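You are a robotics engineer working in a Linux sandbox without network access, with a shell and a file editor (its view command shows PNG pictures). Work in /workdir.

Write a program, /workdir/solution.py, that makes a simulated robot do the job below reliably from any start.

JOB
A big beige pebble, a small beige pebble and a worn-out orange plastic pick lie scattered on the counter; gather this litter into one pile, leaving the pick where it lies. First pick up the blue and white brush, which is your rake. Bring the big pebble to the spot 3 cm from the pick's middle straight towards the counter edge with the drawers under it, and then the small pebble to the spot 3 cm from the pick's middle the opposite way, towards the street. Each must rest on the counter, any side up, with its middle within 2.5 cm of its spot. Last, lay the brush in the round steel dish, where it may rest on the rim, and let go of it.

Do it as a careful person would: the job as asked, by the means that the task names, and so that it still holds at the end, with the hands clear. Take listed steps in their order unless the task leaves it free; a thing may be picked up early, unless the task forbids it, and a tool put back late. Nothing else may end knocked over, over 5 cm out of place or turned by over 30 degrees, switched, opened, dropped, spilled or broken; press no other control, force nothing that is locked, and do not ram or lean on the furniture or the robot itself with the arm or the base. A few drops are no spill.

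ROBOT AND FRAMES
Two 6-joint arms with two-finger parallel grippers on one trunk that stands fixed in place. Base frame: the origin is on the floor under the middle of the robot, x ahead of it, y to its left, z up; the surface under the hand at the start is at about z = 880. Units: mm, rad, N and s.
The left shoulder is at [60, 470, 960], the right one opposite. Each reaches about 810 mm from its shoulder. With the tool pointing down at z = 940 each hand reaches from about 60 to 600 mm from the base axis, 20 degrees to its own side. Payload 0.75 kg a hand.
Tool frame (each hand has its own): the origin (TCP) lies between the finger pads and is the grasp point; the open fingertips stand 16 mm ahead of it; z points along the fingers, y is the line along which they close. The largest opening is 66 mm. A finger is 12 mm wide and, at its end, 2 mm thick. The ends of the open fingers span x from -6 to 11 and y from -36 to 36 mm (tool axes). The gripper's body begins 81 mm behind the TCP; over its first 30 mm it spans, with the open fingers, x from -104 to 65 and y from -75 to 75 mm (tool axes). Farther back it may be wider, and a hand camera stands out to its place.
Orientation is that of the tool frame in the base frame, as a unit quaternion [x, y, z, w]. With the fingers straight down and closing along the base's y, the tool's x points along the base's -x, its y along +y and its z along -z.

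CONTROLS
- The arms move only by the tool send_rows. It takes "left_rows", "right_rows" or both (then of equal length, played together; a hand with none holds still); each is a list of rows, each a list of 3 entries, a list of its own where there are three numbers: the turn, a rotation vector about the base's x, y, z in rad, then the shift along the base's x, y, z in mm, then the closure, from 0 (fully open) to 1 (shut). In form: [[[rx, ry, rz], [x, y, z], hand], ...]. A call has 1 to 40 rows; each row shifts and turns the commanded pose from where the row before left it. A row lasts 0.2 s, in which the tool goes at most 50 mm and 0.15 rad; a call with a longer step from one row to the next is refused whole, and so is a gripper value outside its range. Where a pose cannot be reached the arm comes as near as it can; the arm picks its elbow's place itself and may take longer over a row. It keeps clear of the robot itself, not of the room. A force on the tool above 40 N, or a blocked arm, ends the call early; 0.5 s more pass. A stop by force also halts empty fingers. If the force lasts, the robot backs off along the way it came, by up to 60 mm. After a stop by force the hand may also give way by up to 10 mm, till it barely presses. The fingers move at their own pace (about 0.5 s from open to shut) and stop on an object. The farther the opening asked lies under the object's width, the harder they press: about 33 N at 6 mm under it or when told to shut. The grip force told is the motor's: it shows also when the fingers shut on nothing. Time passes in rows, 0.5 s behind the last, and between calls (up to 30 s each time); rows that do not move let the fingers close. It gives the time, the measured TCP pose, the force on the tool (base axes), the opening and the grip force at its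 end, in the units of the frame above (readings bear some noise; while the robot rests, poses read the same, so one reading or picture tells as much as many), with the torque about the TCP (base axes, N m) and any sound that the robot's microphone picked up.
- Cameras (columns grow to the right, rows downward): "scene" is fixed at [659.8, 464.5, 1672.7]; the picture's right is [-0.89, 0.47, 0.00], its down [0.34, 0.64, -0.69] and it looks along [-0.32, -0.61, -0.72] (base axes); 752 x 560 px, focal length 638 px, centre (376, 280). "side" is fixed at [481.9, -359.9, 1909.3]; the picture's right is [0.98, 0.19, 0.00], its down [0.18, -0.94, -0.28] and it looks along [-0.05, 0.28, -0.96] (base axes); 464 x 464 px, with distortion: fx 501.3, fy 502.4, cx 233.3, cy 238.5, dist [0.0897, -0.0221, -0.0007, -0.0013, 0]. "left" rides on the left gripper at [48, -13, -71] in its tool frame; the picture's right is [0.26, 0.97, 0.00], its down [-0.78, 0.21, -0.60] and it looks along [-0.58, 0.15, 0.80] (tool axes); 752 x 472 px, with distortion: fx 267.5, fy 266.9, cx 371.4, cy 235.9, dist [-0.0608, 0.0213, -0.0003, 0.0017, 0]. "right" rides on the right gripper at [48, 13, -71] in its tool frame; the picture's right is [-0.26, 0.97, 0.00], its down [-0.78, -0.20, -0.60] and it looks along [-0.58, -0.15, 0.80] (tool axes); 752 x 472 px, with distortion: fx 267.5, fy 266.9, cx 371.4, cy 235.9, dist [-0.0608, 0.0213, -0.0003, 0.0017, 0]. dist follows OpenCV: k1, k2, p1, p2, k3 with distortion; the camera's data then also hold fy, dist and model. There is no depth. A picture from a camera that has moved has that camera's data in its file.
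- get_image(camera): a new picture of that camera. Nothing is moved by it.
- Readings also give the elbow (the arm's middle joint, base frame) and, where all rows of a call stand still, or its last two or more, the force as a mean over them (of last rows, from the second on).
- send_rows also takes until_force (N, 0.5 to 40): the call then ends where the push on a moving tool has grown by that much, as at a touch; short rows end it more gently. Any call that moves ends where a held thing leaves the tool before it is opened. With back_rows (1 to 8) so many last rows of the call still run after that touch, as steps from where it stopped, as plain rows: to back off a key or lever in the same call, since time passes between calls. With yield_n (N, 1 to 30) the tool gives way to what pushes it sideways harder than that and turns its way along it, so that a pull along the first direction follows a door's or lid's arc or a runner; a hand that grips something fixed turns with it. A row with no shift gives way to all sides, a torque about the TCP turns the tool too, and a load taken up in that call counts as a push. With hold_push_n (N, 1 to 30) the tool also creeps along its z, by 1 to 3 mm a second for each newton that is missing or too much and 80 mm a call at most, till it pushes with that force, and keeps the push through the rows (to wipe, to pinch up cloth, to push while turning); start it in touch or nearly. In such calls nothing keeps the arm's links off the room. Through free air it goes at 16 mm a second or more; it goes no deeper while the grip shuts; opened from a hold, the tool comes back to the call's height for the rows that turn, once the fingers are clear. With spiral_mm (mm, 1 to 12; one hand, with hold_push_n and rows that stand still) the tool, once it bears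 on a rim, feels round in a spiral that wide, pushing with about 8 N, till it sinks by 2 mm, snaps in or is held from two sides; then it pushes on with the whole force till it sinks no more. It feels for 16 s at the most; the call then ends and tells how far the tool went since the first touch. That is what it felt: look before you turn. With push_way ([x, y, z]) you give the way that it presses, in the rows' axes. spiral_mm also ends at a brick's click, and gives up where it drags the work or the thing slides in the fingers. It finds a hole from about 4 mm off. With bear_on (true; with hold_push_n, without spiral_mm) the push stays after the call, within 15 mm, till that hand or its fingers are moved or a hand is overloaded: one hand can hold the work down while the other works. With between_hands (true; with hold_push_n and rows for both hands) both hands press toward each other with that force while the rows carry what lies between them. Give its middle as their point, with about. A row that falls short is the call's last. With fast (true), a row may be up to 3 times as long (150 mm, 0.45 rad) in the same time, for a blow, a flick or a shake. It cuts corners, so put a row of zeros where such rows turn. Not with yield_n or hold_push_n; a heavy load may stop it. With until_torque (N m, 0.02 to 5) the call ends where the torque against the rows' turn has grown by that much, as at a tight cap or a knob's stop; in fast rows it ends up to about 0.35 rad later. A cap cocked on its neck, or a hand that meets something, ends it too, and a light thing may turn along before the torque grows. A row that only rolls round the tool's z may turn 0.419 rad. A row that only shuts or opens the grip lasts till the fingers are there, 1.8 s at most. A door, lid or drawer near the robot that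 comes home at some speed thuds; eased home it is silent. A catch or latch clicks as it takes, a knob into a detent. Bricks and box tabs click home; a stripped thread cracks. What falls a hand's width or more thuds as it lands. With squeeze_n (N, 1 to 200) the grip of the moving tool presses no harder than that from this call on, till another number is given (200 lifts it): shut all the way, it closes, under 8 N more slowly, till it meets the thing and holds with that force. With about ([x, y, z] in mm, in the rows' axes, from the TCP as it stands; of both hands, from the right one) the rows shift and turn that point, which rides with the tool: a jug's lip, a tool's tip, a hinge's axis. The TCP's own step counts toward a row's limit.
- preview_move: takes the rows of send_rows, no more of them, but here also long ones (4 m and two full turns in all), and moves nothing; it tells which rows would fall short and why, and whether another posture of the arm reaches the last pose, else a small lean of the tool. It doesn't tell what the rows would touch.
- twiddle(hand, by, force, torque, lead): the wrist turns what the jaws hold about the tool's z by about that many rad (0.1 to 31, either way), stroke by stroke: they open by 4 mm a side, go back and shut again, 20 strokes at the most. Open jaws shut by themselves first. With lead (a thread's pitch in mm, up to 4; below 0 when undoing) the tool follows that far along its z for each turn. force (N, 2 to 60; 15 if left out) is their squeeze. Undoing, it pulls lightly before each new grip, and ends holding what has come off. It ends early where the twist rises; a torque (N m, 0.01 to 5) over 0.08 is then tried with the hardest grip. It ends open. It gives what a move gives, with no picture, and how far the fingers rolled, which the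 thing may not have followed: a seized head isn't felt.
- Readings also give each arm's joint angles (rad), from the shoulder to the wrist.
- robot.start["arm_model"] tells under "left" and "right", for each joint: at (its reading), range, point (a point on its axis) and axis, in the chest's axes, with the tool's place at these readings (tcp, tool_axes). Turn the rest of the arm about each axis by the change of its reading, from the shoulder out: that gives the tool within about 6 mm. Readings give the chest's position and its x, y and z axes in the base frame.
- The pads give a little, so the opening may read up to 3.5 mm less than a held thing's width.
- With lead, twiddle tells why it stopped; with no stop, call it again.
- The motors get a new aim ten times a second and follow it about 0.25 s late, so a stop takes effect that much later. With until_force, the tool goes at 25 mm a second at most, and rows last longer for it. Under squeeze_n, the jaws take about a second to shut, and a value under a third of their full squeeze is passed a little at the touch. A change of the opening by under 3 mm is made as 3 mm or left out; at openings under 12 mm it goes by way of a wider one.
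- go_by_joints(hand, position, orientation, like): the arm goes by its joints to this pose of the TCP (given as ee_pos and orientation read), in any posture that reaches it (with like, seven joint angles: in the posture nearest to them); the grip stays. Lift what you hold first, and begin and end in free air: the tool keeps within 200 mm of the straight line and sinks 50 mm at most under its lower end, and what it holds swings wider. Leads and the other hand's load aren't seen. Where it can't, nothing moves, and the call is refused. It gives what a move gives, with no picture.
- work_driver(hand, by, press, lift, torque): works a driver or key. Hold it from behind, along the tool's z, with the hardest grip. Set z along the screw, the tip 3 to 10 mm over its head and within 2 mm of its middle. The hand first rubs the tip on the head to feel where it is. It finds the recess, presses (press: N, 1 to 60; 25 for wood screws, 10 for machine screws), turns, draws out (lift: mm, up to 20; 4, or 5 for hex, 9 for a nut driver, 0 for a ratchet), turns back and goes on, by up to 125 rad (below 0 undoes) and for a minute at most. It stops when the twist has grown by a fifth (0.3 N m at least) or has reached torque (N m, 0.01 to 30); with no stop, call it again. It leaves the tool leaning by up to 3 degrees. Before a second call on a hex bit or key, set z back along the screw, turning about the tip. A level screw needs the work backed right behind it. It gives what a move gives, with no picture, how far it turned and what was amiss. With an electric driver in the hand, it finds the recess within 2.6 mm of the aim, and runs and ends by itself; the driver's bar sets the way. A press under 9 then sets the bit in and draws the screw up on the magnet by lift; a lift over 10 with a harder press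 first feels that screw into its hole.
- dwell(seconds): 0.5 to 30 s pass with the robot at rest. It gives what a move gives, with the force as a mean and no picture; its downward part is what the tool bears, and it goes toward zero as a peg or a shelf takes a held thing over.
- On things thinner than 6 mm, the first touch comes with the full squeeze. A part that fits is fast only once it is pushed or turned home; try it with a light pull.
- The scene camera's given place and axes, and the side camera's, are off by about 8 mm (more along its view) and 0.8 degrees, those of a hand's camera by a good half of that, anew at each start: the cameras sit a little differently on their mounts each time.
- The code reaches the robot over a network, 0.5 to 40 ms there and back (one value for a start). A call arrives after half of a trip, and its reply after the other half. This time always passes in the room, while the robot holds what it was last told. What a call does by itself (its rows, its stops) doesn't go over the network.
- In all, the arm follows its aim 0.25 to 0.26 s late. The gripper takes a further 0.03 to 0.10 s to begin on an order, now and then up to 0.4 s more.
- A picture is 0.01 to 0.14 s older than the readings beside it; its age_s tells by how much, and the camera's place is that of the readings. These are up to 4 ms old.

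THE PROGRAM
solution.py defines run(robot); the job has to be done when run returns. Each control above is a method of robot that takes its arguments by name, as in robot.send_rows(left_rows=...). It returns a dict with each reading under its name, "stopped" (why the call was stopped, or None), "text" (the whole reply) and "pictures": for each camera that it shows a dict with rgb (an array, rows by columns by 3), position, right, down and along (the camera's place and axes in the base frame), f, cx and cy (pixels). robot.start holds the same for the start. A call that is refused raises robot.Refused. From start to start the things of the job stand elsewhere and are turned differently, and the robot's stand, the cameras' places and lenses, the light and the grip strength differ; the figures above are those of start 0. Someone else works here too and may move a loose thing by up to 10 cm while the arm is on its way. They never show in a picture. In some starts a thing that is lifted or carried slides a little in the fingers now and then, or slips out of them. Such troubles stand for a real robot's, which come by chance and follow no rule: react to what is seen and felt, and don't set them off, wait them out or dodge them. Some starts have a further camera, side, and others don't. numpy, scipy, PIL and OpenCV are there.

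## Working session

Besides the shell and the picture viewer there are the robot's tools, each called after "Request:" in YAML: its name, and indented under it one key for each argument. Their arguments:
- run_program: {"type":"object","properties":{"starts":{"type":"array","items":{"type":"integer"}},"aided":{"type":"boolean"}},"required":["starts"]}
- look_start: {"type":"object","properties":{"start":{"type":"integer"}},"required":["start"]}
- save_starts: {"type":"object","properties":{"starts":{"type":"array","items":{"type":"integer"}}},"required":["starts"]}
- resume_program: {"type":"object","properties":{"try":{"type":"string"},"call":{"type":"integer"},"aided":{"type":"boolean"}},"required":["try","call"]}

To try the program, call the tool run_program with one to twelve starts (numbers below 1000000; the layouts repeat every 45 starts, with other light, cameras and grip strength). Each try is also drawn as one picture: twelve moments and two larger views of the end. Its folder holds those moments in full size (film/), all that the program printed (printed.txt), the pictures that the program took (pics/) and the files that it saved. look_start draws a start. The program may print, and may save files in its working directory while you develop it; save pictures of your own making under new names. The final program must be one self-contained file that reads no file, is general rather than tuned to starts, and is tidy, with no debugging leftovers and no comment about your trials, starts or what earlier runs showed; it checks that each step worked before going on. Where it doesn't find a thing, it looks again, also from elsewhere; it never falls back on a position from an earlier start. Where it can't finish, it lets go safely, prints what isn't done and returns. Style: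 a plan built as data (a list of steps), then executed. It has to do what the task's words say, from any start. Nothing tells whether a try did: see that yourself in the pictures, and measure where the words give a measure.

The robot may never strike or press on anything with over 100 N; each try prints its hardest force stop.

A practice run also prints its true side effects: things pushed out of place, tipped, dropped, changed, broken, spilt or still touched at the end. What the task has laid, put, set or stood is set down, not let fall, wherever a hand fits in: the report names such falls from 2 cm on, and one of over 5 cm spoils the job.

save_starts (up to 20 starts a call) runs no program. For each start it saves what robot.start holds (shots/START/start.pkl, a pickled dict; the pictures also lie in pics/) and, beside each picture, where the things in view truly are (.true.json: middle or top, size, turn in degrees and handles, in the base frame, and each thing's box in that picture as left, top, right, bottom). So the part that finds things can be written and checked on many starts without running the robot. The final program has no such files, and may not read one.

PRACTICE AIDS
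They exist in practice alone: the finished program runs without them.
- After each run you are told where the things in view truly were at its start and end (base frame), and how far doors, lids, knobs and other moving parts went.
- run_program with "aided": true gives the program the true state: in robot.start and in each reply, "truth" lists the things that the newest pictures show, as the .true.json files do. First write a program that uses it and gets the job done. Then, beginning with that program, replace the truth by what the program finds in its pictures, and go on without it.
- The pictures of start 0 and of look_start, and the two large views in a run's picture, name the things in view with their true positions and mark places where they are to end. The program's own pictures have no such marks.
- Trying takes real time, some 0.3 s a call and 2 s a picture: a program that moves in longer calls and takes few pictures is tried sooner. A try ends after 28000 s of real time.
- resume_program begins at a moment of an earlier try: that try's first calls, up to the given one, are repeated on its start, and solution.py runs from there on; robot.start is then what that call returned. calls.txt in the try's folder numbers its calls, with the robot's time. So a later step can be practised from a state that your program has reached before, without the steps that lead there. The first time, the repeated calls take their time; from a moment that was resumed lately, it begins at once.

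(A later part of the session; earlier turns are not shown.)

Request:
run_program:
  starts: [498,499,500,501,502,503,504,505,506,507,508]

```text
start 498: the program ran to its end; ended at 220 s after 133 calls; force stops 0; side effects: none; picture: runs/032_start498/film.png
truly, at the start (base frame, mm): board brush middle [361.0, -410.0, 888.0], turned 134.0 degrees; pebble middle [305.0, -74.0, 885.0], turned 132.0 degrees; repair counter middle [686.0, 176.0, 441.0], turned -90.0 degrees; pebble middle [385.0, 104.0, 884.0], turned -13.0 degrees; steel parts dish middle [724.0, -204.0, 901.0], turned 90.0 degrees; heater temperature dial middle [596.0, -460.0, 917.0], turned to 0.0 degrees (shut -135.0, open 135.0); heater switch middle [600.0, -508.0, 918.0], turned to -9.0 degrees (shut -9.0, open 9.0); orange opening pick middle [452.0, -79.0, 880.0], turned -90.0 degrees; screen heater middle [675.0, -435.0, 926.0], turned -90.0 degrees; screen cleaner middle [605.0, -620.0, 992.0], turned -90.0 degrees; ticket drawer middle [465.0, -465.0, 752.0], slid to 0.0 (shut 0.0, open 340.0); tool drawer middle [467.0, -13.0, 761.0], slid to 0.0 (shut 0.0, open 340.0); yellowed printed case middle [624.0, 154.0, 885.0], turned -91.0 degrees; lid middle [655.0, -78.0, 1090.0], turned 180.0 degrees; cleaning alcohol bottle middle [655.0, -78.0, 986.0], turned 180.0 degrees; screen heater cord middle [724.0, -634.0, 922.0]
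truly, at the end (base frame, mm): board brush middle [678.0, -204.0, 924.0], turned 1.0 degrees; pebble middle [417.0, -80.0, 885.0], turned 71.0 degrees; repair counter middle [686.0, 176.0, 441.0], turned -90.0 degrees; pebble middle [480.0, -80.0, 884.0], turned -101.0 degrees; steel parts dish middle [724.0, -204.0, 901.0], turned 90.0 degrees; heater temperature dial middle [596.0, -460.0, 917.0], turned to 0.0 degrees (shut -135.0, open 135.0); heater switch middle [600.0, -508.0, 918.0], turned to -9.0 degrees (shut -9.0, open 9.0); screen heater middle [675.0, -435.0, 926.0], turned -90.0 degrees; screen cleaner middle [605.0, -620.0, 992.0], turned -90.0 degrees; ticket drawer middle [465.0, -465.0, 752.0], slid to 0.0 (shut 0.0, open 340.0); orange opening pick middle [452.0, -79.0, 880.0], turned -90.0 degrees; lid middle [655.0, -78.0, 1090.0], turned 180.0 degrees; screen heater cord middle [724.0, -634.0, 922.0]; cleaning alcohol bottle middle [655.0, -78.0, 986.0], turned 180.0 degrees; hutch socket switch middle [810.0, -257.0, 985.0], turned to -8.0 degrees (shut -8.0, open 8.0)
truly, parts that move: heater temperature dial turns from -135 (shut) to 135 (open) degrees: 0 at the start, 0 to 0 on the way, 0 at the end; heater switch turns from -9 (shut) to 9 (open) degrees: -9 at the start, -9 to -9 on the way, -9 at the end; ticket drawer slides from 0 (shut) to 340 (open) mm: 0 at the start, 0 to 0 on the way, 0 at the end; tool drawer slides from 0 (shut) to 340 (open) mm: 0 at the start, 0 to 0 on the way, 0 at the end; hutch socket switch turns from -8 (shut) to 8 (open) degrees: -8 at the start, -8 to -8 on the way, -8 at the end; screen cleaner trigger turns from 0 (shut) to 20 (open) degrees: -0 at the start, -0 to -0 on the way, -0 at the end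; battery drawer slides from 0 (shut) to 340 (open) mm: 0 at the start, 0 to 0 on the way, 0 at the end
Both pebbles lie by the pick and the brush lies in the dish.

start 499: the program ran to its end; ended at 378 s after 221 calls; force stops 0; side effects: none; picture: runs/032_start499/film.png
truly, at the start (base frame, mm): board brush middle [299.0, -268.0, 888.0], turned -130.0 degrees; pebble middle [425.0, 137.0, 885.0], turned -11.0 degrees; repair counter middle [636.0, 176.0, 441.0], turned -90.0 degrees; pebble middle [377.0, 124.0, 884.0], turned 100.0 degrees; steel parts dish middle [664.0, -200.0, 901.0], turned 91.0 degrees; orange opening pick middle [422.0, -154.0, 880.0], turned -90.0 degrees; heater temperature dial middle [546.0, -460.0, 917.0], turned to 0.0 degrees (shut -135.0, open 135.0); tool drawer middle [417.0, -13.0, 761.0], slid to 0.0 (shut 0.0, open 340.0); screen heater middle [625.0, -435.0, 926.0], turned -90.0 degrees; lid middle [605.0, -78.0, 1090.0], turned 180.0 degrees; cleaning alcohol bottle middle [605.0, -78.0, 986.0], turned -180.0 degrees; yellowed printed case middle [574.0, 154.0, 885.0], turned -91.0 degrees; screen cleaner trigger middle [555.0, -589.0, 1060.0], turned to -0.0 degrees (shut 0.0, open 20.0); white usb cable middle [623.0, 50.0, 885.0]; screen cleaner middle [555.0, -620.0, 992.0], turned -90.0 degrees; lid middle [700.0, -72.0, 1070.0], turned 180.0 degrees
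truly, at the end (base frame, mm): board brush middle [621.0, -204.0, 924.0], turned 9.0 degrees; pebble middle [393.0, -155.0, 885.0], turned 108.0 degrees; repair counter middle [636.0, 176.0, 441.0], turned -90.0 degrees; pebble middle [455.0, -159.0, 884.0], turned -168.0 degrees; steel parts dish middle [664.0, -200.0, 901.0], turned 91.0 degrees; orange opening pick middle [422.0, -154.0, 880.0], turned -90.0 degrees; heater temperature dial middle [546.0, -460.0, 917.0], turned to 0.0 degrees (shut -135.0, open 135.0); screen heater middle [625.0, -435.0, 926.0], turned -90.0 degrees; lid middle [605.0, -78.0, 1090.0], turned 180.0 degrees; cleaning alcohol bottle middle [605.0, -78.0, 986.0], turned -180.0 degrees; screen cleaner trigger middle [555.0, -589.0, 1060.0], turned to -0.0 degrees (shut 0.0, open 20.0); screen cleaner middle [555.0, -620.0, 992.0], turned -90.0 degrees; tool drawer middle [417.0, -13.0, 761.0], slid to 0.0 (shut 0.0, open 340.0); lid middle [700.0, -72.0, 1070.0], turned 180.0 degrees; hutch socket switch middle [760.0, -257.0, 985.0], turned to -8.0 degrees (shut -8.0, open 8.0); contact cleaner can middle [700.0, -72.0, 977.0], turned 180.0 degrees
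truly, parts that move: heater temperature dial turns from -135 (shut) to 135 (open) degrees: 0 at the start, 0 to 0 on the way, 0 at the end; tool drawer slides from 0 (shut) to 340 (open) mm: 0 at the start, 0 to 0 on the way, 0 at the end; screen cleaner trigger turns from 0 (shut) to 20 (open) degrees: -0 at the start, -0 to -0 on the way, -0 at the end; hutch socket switch turns from -8 (shut) to 8 (open) degrees: -8 at the start, -8 to -8 on the way, -8 at the end; heater switch turns from -9 (shut) to 9 (open) degrees: -9 at the start, -9 to -9 on the way, -9 at the end; battery drawer slides from 0 (shut) to 340 (open) mm: 0 at the start, 0 to 0 on the way, 0 at the end; ticket drawer slides from 0 (shut) to 340 (open) mm: 0 at the start, 0 to 0 on the way, 0 at the end
Both pebbles lie by the pick and the brush lies in the dish.

start 500: the program ran to its end; ended at 300 s after 180 calls; force stops 0; side effects: none; picture: runs/032_start500/film.png
truly, at the start (base frame, mm): board brush middle [340.0, -230.0, 888.0], turned 5.0 degrees; pebble middle [417.0, 0.0, 885.0], turned 80.0 degrees; repair counter middle [636.0, 126.0, 441.0], turned -90.0 degrees; pebble middle [354.0, 83.0, 884.0], turned -100.0 degrees; steel parts dish middle [668.0, -264.0, 901.0], turned -79.0 degrees; orange opening pick middle [363.0, -125.0, 880.0], turned -90.0 degrees; lid middle [605.0, -128.0, 1090.0], turned 180.0 degrees; yellowed printed case middle [574.0, 104.0, 885.0], turned -91.0 degrees; tool drawer middle [417.0, -63.0, 761.0], slid to 0.0 (shut 0.0, open 340.0); cleaning alcohol bottle middle [605.0, -128.0, 986.0], turned 180.0 degrees; white usb cable middle [623.0, 0.0, 885.0]; heater temperature dial middle [546.0, -510.0, 917.0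], turned to 0.0 degrees (shut -135.0, open 135.0); silver foil battery middle [625.0, 199.0, 885.0], turned -109.0 degrees; lid middle [700.0, -122.0, 1070.0], turned 180.0 degrees; usb cable plug middle [681.0, 14.0, 884.0], turned -128.0 degrees; screen heater middle [625.0, -485.0, 926.0], turned -90.0 degrees
truly, at the end (base frame, mm): board brush middle [625.0, -263.0, 924.0], turned 0.0 degrees; pebble middle [327.0, -122.0, 885.0], turned 106.0 degrees; repair counter middle [636.0, 126.0, 441.0], turned -90.0 degrees; pebble middle [397.0, -125.0, 884.0], turned 148.0 degrees; steel parts dish middle [668.0, -264.0, 901.0], turned -79.0 degrees; orange opening pick middle [363.0, -125.0, 880.0], turned -90.0 degrees; lid middle [605.0, -128.0, 1090.0], turned 180.0 degrees; cleaning alcohol bottle middle [605.0, -128.0, 986.0], turned 180.0 degrees; heater temperature dial middle [546.0, -510.0, 917.0], turned to 0.0 degrees (shut -135.0, open 135.0); lid middle [700.0, -122.0, 1070.0], turned 180.0 degrees; screen heater middle [625.0, -485.0, 926.0], turned -90.0 degrees; screen cleaner trigger middle [555.0, -639.0, 1060.0], turned to -0.0 degrees (shut 0.0, open 20.0)
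truly, parts that move: tool drawer slides from 0 (shut) to 340 (open) mm: 0 at the start, 0 to 0 on the way, 0 at the end; heater temperature dial turns from -135 (shut) to 135 (open) degrees: 0 at the start, 0 to 0 on the way, 0 at the end; screen cleaner trigger turns from 0 (shut) to 20 (open) degrees: -0 at the start, -0 to -0 on the way, -0 at the end; ticket drawer slides from 0 (shut) to 340 (open) mm: 0 at the start, 0 to 0 on the way, 0 at the end; hutch socket switch turns from -8 (shut) to 8 (open) degrees: -8 at the start, -8 to -8 on the way, -8 at the end; heater switch turns from -9 (shut) to 9 (open) degrees: -9 at the start, -9 to -9 on the way, -9 at the end; battery drawer slides from 0 (shut) to 340 (open) mm: 0 at the start, 0 to 0 on the way, 0 at the end
Trying again: the brush is no longer under the hand.
Both pebbles lie by the pick and the brush lies in the dish.

start 501: the program ran to its end; ended at 462 s after 291 calls; force stops 0; side effects: none; picture: runs/032_start501/film.png
truly, at the start (base frame, mm): board brush middle [298.0, -289.0, 888.0], turned 84.0 degrees; pebble middle [302.0, 240.0, 885.0], turned 69.0 degrees; repair counter middle [636.0, 226.0, 441.0], turned -90.0 degrees; pebble middle [430.0, 2.0, 884.0], turned -94.0 degrees; steel parts dish middle [581.0, -162.0, 901.0], turned -103.0 degrees; heater temperature dial middle [546.0, -410.0, 917.0], turned to 0.0 degrees (shut -135.0, open 135.0); heater switch middle [550.0, -458.0, 918.0], turned to -9.0 degrees (shut -9.0, open 9.0); screen cleaner trigger middle [555.0, -539.0, 1060.0], turned to -0.0 degrees (shut 0.0, open 20.0); screen heater middle [625.0, -385.0, 926.0], turned -90.0 degrees; orange opening pick middle [401.0, -152.0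, 880.0], turned -90.0 degrees; screen cleaner middle [555.0, -570.0, 992.0], turned -90.0 degrees; tool drawer middle [417.0, 37.0, 761.0], slid to 0.0 (shut 0.0, open 340.0); lid middle [605.0, -28.0, 1090.0], turned 180.0 degrees; cleaning alcohol bottle middle [605.0, -28.0, 986.0], turned -180.0 degrees; screen heater plug middle [650.0, -638.0, 1080.0], turned -180.0 degrees; screen heater cord middle [674.0, -584.0, 922.0]
truly, at the end (base frame, mm): board brush middle [551.0, -163.0, 922.0], turned 4.0 degrees; pebble middle [369.0, -152.0, 885.0], turned -21.0 degrees; repair counter middle [636.0, 226.0, 441.0], turned -90.0 degrees; pebble middle [436.0, -156.0, 884.0], turned -107.0 degrees; steel parts dish middle [581.0, -162.0, 901.0], turned -103.0 degrees; heater temperature dial middle [546.0, -410.0, 917.0], turned to 0.0 degrees (shut -135.0, open 135.0); heater switch middle [550.0, -458.0, 918.0], turned to -9.0 degrees (shut -9.0, open 9.0); screen cleaner trigger middle [555.0, -539.0, 1060.0], turned to -0.0 degrees (shut 0.0, open 20.0); screen heater middle [625.0, -385.0, 926.0], turned -90.0 degrees; orange opening pick middle [401.0, -152.0, 880.0], turned -90.0 degrees; screen cleaner middle [555.0, -570.0, 992.0], turned -90.0 degrees; screen heater plug middle [650.0, -638.0, 1080.0], turned -180.0 degrees; screen heater cord middle [674.0, -584.0, 922.0]; hutch socket switch middle [760.0, -207.0, 985.0], turned to -8.0 degrees (shut -8.0, open 8.0); lid middle [605.0, -28.0, 1090.0], turned 180.0 degrees; cleaning alcohol bottle middle [605.0, -28.0, 986.0], turned -180.0 degrees
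truly, parts that move: heater temperature dial turns from -135 (shut) to 135 (open) degrees: 0 at the start, 0 to 0 on the way, 0 at the end; heater switch turns from -9 (shut) to 9 (open) degrees: -9 at the start, -9 to -9 on the way, -9 at the end; screen cleaner trigger turns from 0 (shut) to 20 (open) degrees: -0 at the start, -0 to -0 on the way, -0 at the end; tool drawer slides from 0 (shut) to 340 (open) mm: 0 at the start, 0 to 0 on the way, 0 at the end; hutch socket switch turns from -8 (shut) to 8 (open) degrees: -8 at the start, -8 to -8 on the way, -8 at the end; ticket drawer slides from 0 (shut) to 340 (open) mm: 0 at the start, 0 to 0 on the way, 0 at the end; battery drawer slides from 0 (shut) to 340 (open) mm: 0 at the start, 0 to 0 on the way, 0 at the end
Both pebbles lie by the pick and the brush lies in the dish.

start 502: the program ran to its end; ended at 446 s after 288 calls; force stops 0; side effects: none; picture: runs/032_start502/film.png
truly, at the start (base frame, mm): board brush middle [439.0, -350.0, 888.0], turned 180.0 degrees; pebble middle [393.0, 145.0, 885.0], turned -149.0 degrees; repair counter middle [686.0, 126.0, 441.0], turned -90.0 degrees; pebble middle [496.0, 133.0, 884.0], turned 2.0 degrees; steel parts dish middle [654.0, -262.0, 901.0], turned -173.0 degrees; orange opening pick middle [394.0, -281.0, 880.0], turned -90.0 degrees; tool drawer middle [467.0, -63.0, 761.0], slid to 0.0 (shut 0.0, open 340.0); lid middle [655.0, -128.0, 1090.0], turned 180.0 degrees; cleaning alcohol bottle middle [655.0, -128.0, 986.0], turned -180.0 degrees; yellowed printed case middle [624.0, 104.0, 885.0], turned -91.0 degrees; heater temperature dial middle [596.0, -510.0, 917.0], turned to 0.0 degrees (shut -135.0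, open 135.0); white usb cable middle [673.0, 0.0, 885.0]; lid middle [750.0, -122.0, 1070.0], turned 180.0 degrees; heater switch middle [600.0, -558.0, 918.0], turned to -9.0 degrees (shut -9.0, open 9.0); screen heater middle [675.0, -485.0, 926.0], turned -90.0 degrees
truly, at the end (base frame, mm): board brush middle [620.0, -260.0, 922.0], turned -4.0 degrees; pebble middle [365.0, -282.0, 885.0], turned -29.0 degrees; repair counter middle [686.0, 126.0, 441.0], turned -90.0 degrees; pebble middle [428.0, -280.0, 884.0], turned -43.0 degrees; steel parts dish middle [654.0, -262.0, 901.0], turned -173.0 degrees; orange opening pick middle [394.0, -281.0, 880.0], turned -90.0 degrees; lid middle [655.0, -128.0, 1090.0], turned 180.0 degrees; cleaning alcohol bottle middle [655.0, -128.0, 986.0], turned -180.0 degrees; heater temperature dial middle [596.0, -510.0, 917.0], turned to 0.0 degrees (shut -135.0, open 135.0); tool drawer middle [467.0, -63.0, 761.0], slid to 0.0 (shut 0.0, open 340.0); lid middle [750.0, -122.0, 1070.0], turned 180.0 degrees; heater switch middle [600.0, -558.0, 918.0], turned to -9.0 degrees (shut -9.0, open 9.0); screen heater middle [675.0, -485.0, 926.0], turned -90.0 degrees
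truly, parts that move: tool drawer slides from 0 (shut) to 340 (open) mm: 0 at the start, 0 to 0 on the way, 0 at the end; heater temperature dial turns from -135 (shut) to 135 (open) degrees: 0 at the start, 0 to 0 on the way, 0 at the end; heater switch turns from -9 (shut) to 9 (open) degrees: -9 at the start, -9 to -9 on the way, -9 at the end; screen cleaner trigger turns from 0 (shut) to 20 (open) degrees: -0 at the start, -0 to -0 on the way, -0 at the end; ticket drawer slides from 0 (shut) to 340 (open) mm: 0 at the start, 0 to 0 on the way, 0 at the end; hutch socket switch turns from -8 (shut) to 8 (open) degrees: -8 at the start, -8 to -8 on the way, -8 at the end; battery drawer slides from 0 (shut) to 340 (open) mm: 0 at the start, 0 to 0 on the way, 0 at the end
Trying again: the fingers did not close on the brush.
Both pebbles lie by the pick and the brush lies in the dish.

start 503: the program ran to its end; ended at 287 s after 165 calls; force stops 0; side effects: none; picture: runs/032_start503/film.png
truly, at the start (base frame, mm): board brush middle [303.0, -155.0, 888.0], turned 77.0 degrees; pebble middle [381.0, 33.0, 885.0], turned -119.0 degrees; repair counter middle [636.0, 176.0, 441.0], turned -90.0 degrees; pebble middle [318.0, -18.0, 884.0], turned -105.0 degrees; steel parts dish middle [588.0, -226.0, 901.0], turned -80.0 degrees; orange opening pick middle [489.0, -30.0, 880.0], turned -90.0 degrees; lid middle [605.0, -78.0, 1090.0], turned 180.0 degrees; heater temperature dial middle [546.0, -460.0, 917.0], turned to 0.0 degrees (shut -135.0, open 135.0); cleaning alcohol bottle middle [605.0, -78.0, 986.0], turned -180.0 degrees; tool drawer middle [417.0, -13.0, 761.0], slid to 0.0 (shut 0.0, open 340.0); heater switch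 middle [550.0, -508.0, 918.0], turned to -9.0 degrees (shut -9.0, open 9.0); yellowed printed case middle [574.0, 154.0, 885.0], turned -91.0 degrees; screen heater middle [625.0, -435.0, 926.0], turned -90.0 degrees; white usb cable middle [623.0, 50.0, 885.0]; screen cleaner trigger middle [555.0, -589.0, 1060.0], turned to -0.0 degrees (shut 0.0, open 20.0); lid middle [700.0, -72.0, 1070.0], turned 180.0 degrees
truly, at the end (base frame, mm): board brush middle [553.0, -218.0, 923.0], turned -17.0 degrees; pebble middle [455.0, -30.0, 885.0], turned -131.0 degrees; repair counter middle [636.0, 176.0, 441.0], turned -90.0 degrees; pebble middle [524.0, -30.0, 884.0], turned -108.0 degrees; steel parts dish middle [588.0, -226.0, 901.0], turned -80.0 degrees; orange opening pick middle [489.0, -30.0, 880.0], turned -90.0 degrees; lid middle [605.0, -78.0, 1090.0], turned 180.0 degrees; cleaning alcohol bottle middle [605.0, -78.0, 986.0], turned -180.0 degrees; heater temperature dial middle [546.0, -460.0, 917.0], turned to 0.0 degrees (shut -135.0, open 135.0); heater switch middle [550.0, -508.0, 918.0], turned to -9.0 degrees (shut -9.0, open 9.0); screen heater middle [625.0, -435.0, 926.0], turned -90.0 degrees; tool drawer middle [417.0, -13.0, 761.0], slid to 0.0 (shut 0.0, open 340.0); lid middle [700.0, -72.0, 1070.0], turned 180.0 degrees; screen cleaner trigger middle [555.0, -589.0, 1060.0], turned to -0.0 degrees (shut 0.0, open 20.0); contact cleaner can middle [700.0, -72.0, 977.0], turned 180.0 degrees; hutch socket switch middle [760.0, -257.0, 985.0], turned to -8.0 degrees (shut -8.0, open 8.0)
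truly, parts that move: heater temperature dial turns from -135 (shut) to 135 (open) degrees: 0 at the start, 0 to 0 on the way, 0 at the end; tool drawer slides from 0 (shut) to 340 (open) mm: 0 at the start, 0 to 0 on the way, 0 at the end; heater switch turns from -9 (shut) to 9 (open) degrees: -9 at the start, -9 to -9 on the way, -9 at the end; screen cleaner trigger turns from 0 (shut) to 20 (open) degrees: -0 at the start, -0 to -0 on the way, -0 at the end; hutch socket switch turns from -8 (shut) to 8 (open) degrees: -8 at the start, -8 to -8 on the way, -8 at the end; battery drawer slides from 0 (shut) to 340 (open) mm: 0 at the start, 0 to 0 on the way, 0 at the end; ticket drawer slides from 0 (shut) to 340 (open) mm: 0 at the start, 0 to 0 on the way, 0 at the end
Both pebbles lie by the pick and the brush lies in the dish.

start 504: the program ran to its end; ended at 254 s after 156 calls; force stops 0; side effects: none; picture: runs/032_start504/film.png
truly, at the start (base frame, mm): board brush middle [390.0, -217.0, 888.0], turned 109.0 degrees; pebble middle [388.0, 151.0, 885.0], turned -21.0 degrees; repair counter middle [636.0, 176.0, 441.0], turned -90.0 degrees; pebble middle [485.0, -39.0, 884.0], turned -94.0 degrees; steel parts dish middle [647.0, -207.0, 901.0], turned 91.0 degrees; orange opening pick middle [419.0, 46.0, 880.0], turned -90.0 degrees; lid middle [605.0, -78.0, 1090.0], turned 180.0 degrees; yellowed printed case middle [574.0, 154.0, 885.0], turned -91.0 degrees; cleaning alcohol bottle middle [605.0, -78.0, 986.0], turned 180.0 degrees; white usb cable middle [623.0, 50.0, 885.0]; heater temperature dial middle [546.0, -460.0, 917.0], turned to 0.0 degrees (shut -135.0, open 135.0); silver foil battery middle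 [625.0, 249.0, 885.0], turned -109.0 degrees; screen heater middle [625.0, -435.0, 926.0], turned -90.0 degrees; lid middle [700.0, -72.0, 1070.0], turned 180.0 degrees; heater switch middle [550.0, -508.0, 918.0], turned to -9.0 degrees (shut -9.0, open 9.0); contact cleaner can middle [700.0, -72.0, 977.0], turned 180.0 degrees
truly, at the end (base frame, mm): board brush middle [613.0, -207.0, 922.0], turned -1.0 degrees; pebble middle [386.0, 49.0, 885.0], turned 47.0 degrees; repair counter middle [636.0, 176.0, 441.0], turned -90.0 degrees; pebble middle [455.0, 47.0, 884.0], turned -61.0 degrees; steel parts dish middle [647.0, -207.0, 901.0], turned 91.0 degrees; lid middle [605.0, -78.0, 1090.0], turned 180.0 degrees; cleaning alcohol bottle middle [605.0, -78.0, 986.0], turned 180.0 degrees; orange opening pick middle [419.0, 46.0, 880.0], turned -90.0 degrees; heater temperature dial middle [546.0, -460.0, 917.0], turned to 0.0 degrees (shut -135.0, open 135.0); screen heater middle [625.0, -435.0, 926.0], turned -90.0 degrees; lid middle [700.0, -72.0, 1070.0], turned 180.0 degrees; heater switch middle [550.0, -508.0, 918.0], turned to -9.0 degrees (shut -9.0, open 9.0); contact cleaner can middle [700.0, -72.0, 977.0], turned 180.0 degrees; white usb cable middle [623.0, 50.0, 885.0]; hutch socket switch middle [760.0, -257.0, 985.0], turned to -8.0 degrees (shut -8.0, open 8.0); screen cleaner trigger middle [555.0, -589.0, 1060.0], turned to -0.0 degrees (shut 0.0, open 20.0)
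truly, parts that move: heater temperature dial turns from -135 (shut) to 135 (open) degrees: 0 at the start, 0 to 0 on the way, 0 at the end; heater switch turns from -9 (shut) to 9 (open) degrees: -9 at the start, -9 to -9 on the way, -9 at the end; hutch socket switch turns from -8 (shut) to 8 (open) degrees: -8 at the start, -8 to -8 on the way, -8 at the end; screen cleaner trigger turns from 0 (shut) to 20 (open) degrees: -0 at the start, -0 to -0 on the way, -0 at the end; tool drawer slides from 0 (shut) to 340 (open) mm: 0 at the start, 0 to 0 on the way, 0 at the end; battery drawer slides from 0 (shut) to 340 (open) mm: 0 at the start, 0 to 0 on the way, 0 at the end
Both pebbles lie by the pick and the brush lies in the dish.

start 505: the program ran to its end; ended at 418 s after 218 calls; force stops 0; side effects: none; picture: runs/032_start505/film.png
truly, at the start (base frame, mm): board brush middle [401.0, -372.0, 888.0], turned -61.0 degrees; pebble middle [243.0, -18.0, 885.0], turned -33.0 degrees; repair counter middle [636.0, 176.0, 441.0], turned -90.0 degrees; pebble middle [362.0, -40.0, 884.0], turned -89.0 degrees; steel parts dish middle [567.0, -212.0, 901.0], turned -81.0 degrees; orange opening pick middle [321.0, -215.0, 880.0], turned -90.0 degrees; lower board middle [607.0, 468.0, 885.0], turned -87.0 degrees; gold precision screwdriver middle [610.0, 366.0, 885.0], turned 96.0 degrees; heater temperature dial middle [546.0, -460.0, 917.0], turned to 0.0 degrees (shut -135.0, open 135.0); screen cleaner trigger middle [555.0, -589.0, 1060.0], turned to -0.0 degrees (shut 0.0, open 20.0); heater switch middle [550.0, -508.0, 918.0], turned to -9.0 degrees (shut -9.0, open 9.0); opened silver phone middle [672.0, 471.0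, 884.0], turned -87.0 degrees; silver foil battery middle [625.0, 249.0, 885.0], turned -109.0 degrees; black back cover middle [633.0, 675.0, 882.0], turned -98.0 degrees; screen cleaner middle [555.0, -620.0, 992.0], turned -90.0 degrees; screen heater middle [625.0, -435.0, 926.0], turned -90.0 degrees
truly, at the end (base frame, mm): board brush middle [539.0, -194.0, 922.0], turned -31.0 degrees; pebble middle [291.0, -216.0, 885.0], turned -27.0 degrees; repair counter middle [636.0, 176.0, 441.0], turned -90.0 degrees; pebble middle [356.0, -215.0, 884.0], turned -119.0 degrees; steel parts dish middle [567.0, -212.0, 901.0], turned -81.0 degrees; orange opening pick middle [321.0, -215.0, 880.0], turned -90.0 degrees; heater temperature dial middle [546.0, -460.0, 917.0], turned to 0.0 degrees (shut -135.0, open 135.0); screen cleaner trigger middle [555.0, -589.0, 1060.0], turned to -0.0 degrees (shut 0.0, open 20.0); heater switch middle [550.0, -508.0, 918.0], turned to -9.0 degrees (shut -9.0, open 9.0); screen cleaner middle [555.0, -620.0, 992.0], turned -90.0 degrees; ticket drawer middle [416.0, -465.0, 752.0], slid to 0.0 (shut 0.0, open 340.0); screen heater middle [625.0, -435.0, 926.0], turned -90.0 degrees
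truly, parts that move: heater temperature dial turns from -135 (shut) to 135 (open) degrees: 0 at the start, 0 to 0 on the way, 0 at the end; screen cleaner trigger turns from 0 (shut) to 20 (open) degrees: -0 at the start, -0 to -0 on the way, -0 at the end; heater switch turns from -9 (shut) to 9 (open) degrees: -9 at the start, -9 to -9 on the way, -9 at the end; ticket drawer slides from 0 (shut) to 340 (open) mm: 0 at the start, 0 to 0 on the way, 0 at the end; tool drawer slides from 0 (shut) to 340 (open) mm: 0 at the start, 0 to 0 on the way, 0 at the end; battery drawer slides from 0 (shut) to 340 (open) mm: 0 at the start, 0 to 0 on the way, 0 at the end; hutch socket switch turns from -8 (shut) to 8 (open) degrees: -8 at the start, -8 to -8 on the way, -8 at the end
Trying again: not all things were seen on the counter.
Both pebbles lie by the pick and the brush lies in the dish.

start 506: the program ran to its end; ended at 322 s after 207 calls; force stops 0; side effects: none; picture: runs/032_start506/film.png
truly, at the start (base frame, mm): board brush middle [265.0, -349.0, 888.0], turned -115.0 degrees; pebble middle [356.0, 154.0, 885.0], turned 159.0 degrees; repair counter middle [636.0, 176.0, 441.0], turned -90.0 degrees; pebble middle [471.0, 90.0, 884.0], turned -3.0 degrees; steel parts dish middle [640.0, -214.0, 901.0], turned 93.0 degrees; orange opening pick middle [391.0, -21.0, 880.0], turned -90.0 degrees; yellowed printed case middle [574.0, 154.0, 885.0], turned -91.0 degrees; lid middle [605.0, -78.0, 1090.0], turned 180.0 degrees; cleaning alcohol bottle middle [605.0, -78.0, 986.0], turned -180.0 degrees; white usb cable middle [623.0, 50.0, 885.0]; silver foil battery middle [625.0, 249.0, 885.0], turned -109.0 degrees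; usb cable plug middle [681.0, 64.0, 884.0], turned -128.0 degrees; lid middle [700.0, -72.0, 1070.0], turned 180.0 degrees; heater temperature dial middle [546.0, -460.0, 917.0], turned to 0.0 degrees (shut -135.0, open 135.0); contact cleaner can middle [700.0, -72.0, 977.0], turned 180.0 degrees; gold precision screwdriver middle [610.0, 366.0, 885.0], turned 96.0 degrees
truly, at the end (base frame, mm): board brush middle [599.0, -211.0, 923.0], turned -4.0 degrees; pebble middle [359.0, -19.0, 885.0], turned -115.0 degrees; repair counter middle [636.0, 176.0, 441.0], turned -90.0 degrees; pebble middle [430.0, -21.0, 884.0], turned 76.0 degrees; steel parts dish middle [640.0, -214.0, 901.0], turned 93.0 degrees; orange opening pick middle [391.0, -21.0, 880.0], turned -90.0 degrees; lid middle [605.0, -78.0, 1090.0], turned 180.0 degrees; cleaning alcohol bottle middle [605.0, -78.0, 986.0], turned -180.0 degrees; heater temperature dial middle [546.0, -460.0, 917.0], turned to 0.0 degrees (shut -135.0, open 135.0); lid middle [700.0, -72.0, 1070.0], turned 180.0 degrees; contact cleaner can middle [700.0, -72.0, 977.0], turned 180.0 degrees; white usb cable middle [623.0, 50.0, 885.0]; screen heater middle [625.0, -435.0, 926.0], turned -90.0 degrees; heater switch middle [550.0, -508.0, 918.0], turned to -9.0 degrees (shut -9.0, open 9.0); yellowed printed case middle [574.0, 154.0, 885.0], turned -91.0 degrees
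truly, parts that move: heater temperature dial turns from -135 (shut) to 135 (open) degrees: 0 at the start, 0 to 0 on the way, 0 at the end; heater switch turns from -9 (shut) to 9 (open) degrees: -9 at the start, -9 to -9 on the way, -9 at the end; screen cleaner trigger turns from 0 (shut) to 20 (open) degrees: -0 at the start, -0 to -0 on the way, -0 at the end; hutch socket switch turns from -8 (shut) to 8 (open) degrees: -8 at the start, -8 to -8 on the way, -8 at the end; tool drawer slides from 0 (shut) to 340 (open) mm: 0 at the start, 0 to 0 on the way, 0 at the end; ticket drawer slides from 0 (shut) to 340 (open) mm: 0 at the start, 0 to 0 on the way, 0 at the end; battery drawer slides from 0 (shut) to 340 (open) mm: 0 at the start, 0 to 0 on the way, 0 at the end
Both pebbles lie by the pick and the brush lies in the dish.

start 507: the program ran to its end; ended at 262 s after 163 calls; force stops 0; side effects: none; picture: runs/032_start507/film.png
truly, at the start (base frame, mm): board brush middle [370.0, -132.0, 888.0], turned -151.0 degrees; pebble middle [258.0, 39.0, 885.0], turned -45.0 degrees; repair counter middle [636.0, 226.0, 441.0], turned -90.0 degrees; pebble middle [452.0, 166.0, 884.0], turned 175.0 degrees; steel parts dish middle [579.0, -189.0, 901.0], turned -89.0 degrees; orange opening pick middle [419.0, 19.0, 880.0], turned -90.0 degrees; lid middle [605.0, -28.0, 1090.0], turned 180.0 degrees; cleaning alcohol bottle middle [605.0, -28.0, 986.0], turned -180.0 degrees; yellowed printed case middle [574.0, 204.0, 885.0], turned -91.0 degrees; tool drawer middle [417.0, 37.0, 761.0], slid to 0.0 (shut 0.0, open 340.0); white usb cable middle [623.0, 100.0, 885.0]; silver foil battery middle [625.0, 299.0, 885.0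], turned -109.0 degrees; lid middle [700.0, -22.0, 1070.0], turned 180.0 degrees; contact cleaner can middle [700.0, -22.0, 977.0], turned 180.0 degrees; heater temperature dial middle [546.0, -410.0, 917.0], turned to 0.0 degrees (shut -135.0, open 135.0); usb cable plug middle [681.0, 114.0, 884.0], turned -128.0 degrees
truly, at the end (base frame, mm): board brush middle [549.0, -187.0, 922.0], turned 4.0 degrees; pebble middle [385.0, 19.0, 885.0], turned -110.0 degrees; repair counter middle [636.0, 226.0, 441.0], turned -90.0 degrees; pebble middle [453.0, 21.0, 884.0], turned -177.0 degrees; steel parts dish middle [579.0, -189.0, 901.0], turned -89.0 degrees; orange opening pick middle [419.0, 19.0, 880.0], turned -90.0 degrees; lid middle [605.0, -28.0, 1090.0], turned 180.0 degrees; cleaning alcohol bottle middle [605.0, -28.0, 986.0], turned -180.0 degrees; tool drawer middle [417.0, 37.0, 761.0], slid to 0.0 (shut 0.0, open 340.0); lid middle [700.0, -22.0, 1070.0], turned 180.0 degrees; contact cleaner can middle [700.0, -22.0, 977.0], turned 180.0 degrees; heater temperature dial middle [546.0, -410.0, 917.0], turned to 0.0 degrees (shut -135.0, open 135.0); white usb cable middle [623.0, 100.0, 885.0]; screen heater middle [625.0, -385.0, 926.0], turned -90.0 degrees; heater switch middle [550.0, -458.0, 918.0], turned to -9.0 degrees (shut -9.0, open 9.0); yellowed printed case middle [574.0, 204.0, 885.0], turned -91.0 degrees
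truly, parts that move: tool drawer slides from 0 (shut) to 340 (open) mm: 0 at the start, 0 to 0 on the way, 0 at the end; heater temperature dial turns from -135 (shut) to 135 (open) degrees: 0 at the start, 0 to 0 on the way, 0 at the end; heater switch turns from -9 (shut) to 9 (open) degrees: -9 at the start, -9 to -9 on the way, -9 at the end; screen cleaner trigger turns from 0 (shut) to 20 (open) degrees: -0 at the start, -0 to -0 on the way, -0 at the end; ticket drawer slides from 0 (shut) to 340 (open) mm: 0 at the start, 0 to 0 on the way, 0 at the end; battery drawer slides from 0 (shut) to 340 (open) mm: 0 at the start, 0 to 0 on the way, 0 at the end; hutch socket switch turns from -8 (shut) to 8 (open) degrees: -8 at the start, -8 to -8 on the way, -8 at the end
Both pebbles lie by the pick and the brush lies in the dish.

start 508: the program ran to its end; ended at 299 s after 182 calls; force stops 0; side effects: none; picture: runs/032_start508/film.png
truly, at the start (base frame, mm): board brush middle [384.0, -231.0, 888.0], turned -44.0 degrees; pebble middle [340.0, 8.0, 885.0], turned 179.0 degrees; repair counter middle [686.0, 126.0, 441.0], turned -90.0 degrees; pebble middle [354.0, 58.0, 884.0], turned 174.0 degrees; steel parts dish middle [640.0, -245.0, 901.0], turned -90.0 degrees; lid middle [655.0, -128.0, 1090.0], turned 180.0 degrees; orange opening pick middle [537.0, -102.0, 880.0], turned -90.0 degrees; yellowed printed case middle [624.0, 104.0, 885.0], turned -91.0 degrees; tool drawer middle [467.0, -63.0, 761.0], slid to 0.0 (shut 0.0, open 340.0); cleaning alcohol bottle middle [655.0, -128.0, 986.0], turned 180.0 degrees; heater temperature dial middle [596.0, -510.0, 917.0], turned to 0.0 degrees (shut -135.0, open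 135.0); white usb cable middle [673.0, 0.0, 885.0]
truly, at the end (base frame, mm): board brush middle [606.0, -250.0, 922.0], turned 5.0 degrees; pebble middle [507.0, -104.0, 885.0], turned 150.0 degrees; repair counter middle [686.0, 126.0, 441.0], turned -90.0 degrees; pebble middle [568.0, -101.0, 884.0], turned -91.0 degrees; steel parts dish middle [640.0, -245.0, 901.0], turned -90.0 degrees; lid middle [655.0, -128.0, 1090.0], turned 180.0 degrees; orange opening pick middle [537.0, -102.0, 880.0], turned -90.0 degrees; cleaning alcohol bottle middle [655.0, -128.0, 986.0], turned 180.0 degrees; heater temperature dial middle [596.0, -510.0, 917.0], turned to 0.0 degrees (shut -135.0, open 135.0)
truly, parts that move: tool drawer slides from 0 (shut) to 340 (open) mm: 0 at the start, 0 to 0 on the way, 0 at the end; heater temperature dial turns from -135 (shut) to 135 (open) degrees: 0 at the start, 0 to 0 on the way, 0 at the end; heater switch turns from -9 (shut) to 9 (open) degrees: -9 at the start, -9 to -9 on the way, -9 at the end; screen cleaner trigger turns from 0 (shut) to 20 (open) degrees: -0 at the start, -0 to -0 on the way, -0 at the end; ticket drawer slides from 0 (shut) to 340 (open) mm: 0 at the start, 0 to 0 on the way, 0 at the end; hutch socket switch turns from -8 (shut) to 8 (open) degrees: -8 at the start, -8 to -8 on the way, -8 at the end; battery drawer slides from 0 (shut) to 340 (open) mm: 0 at the start, 0 to 0 on the way, 0 at the end
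Both pebbles lie by the pick and the brush lies in the dish.
```

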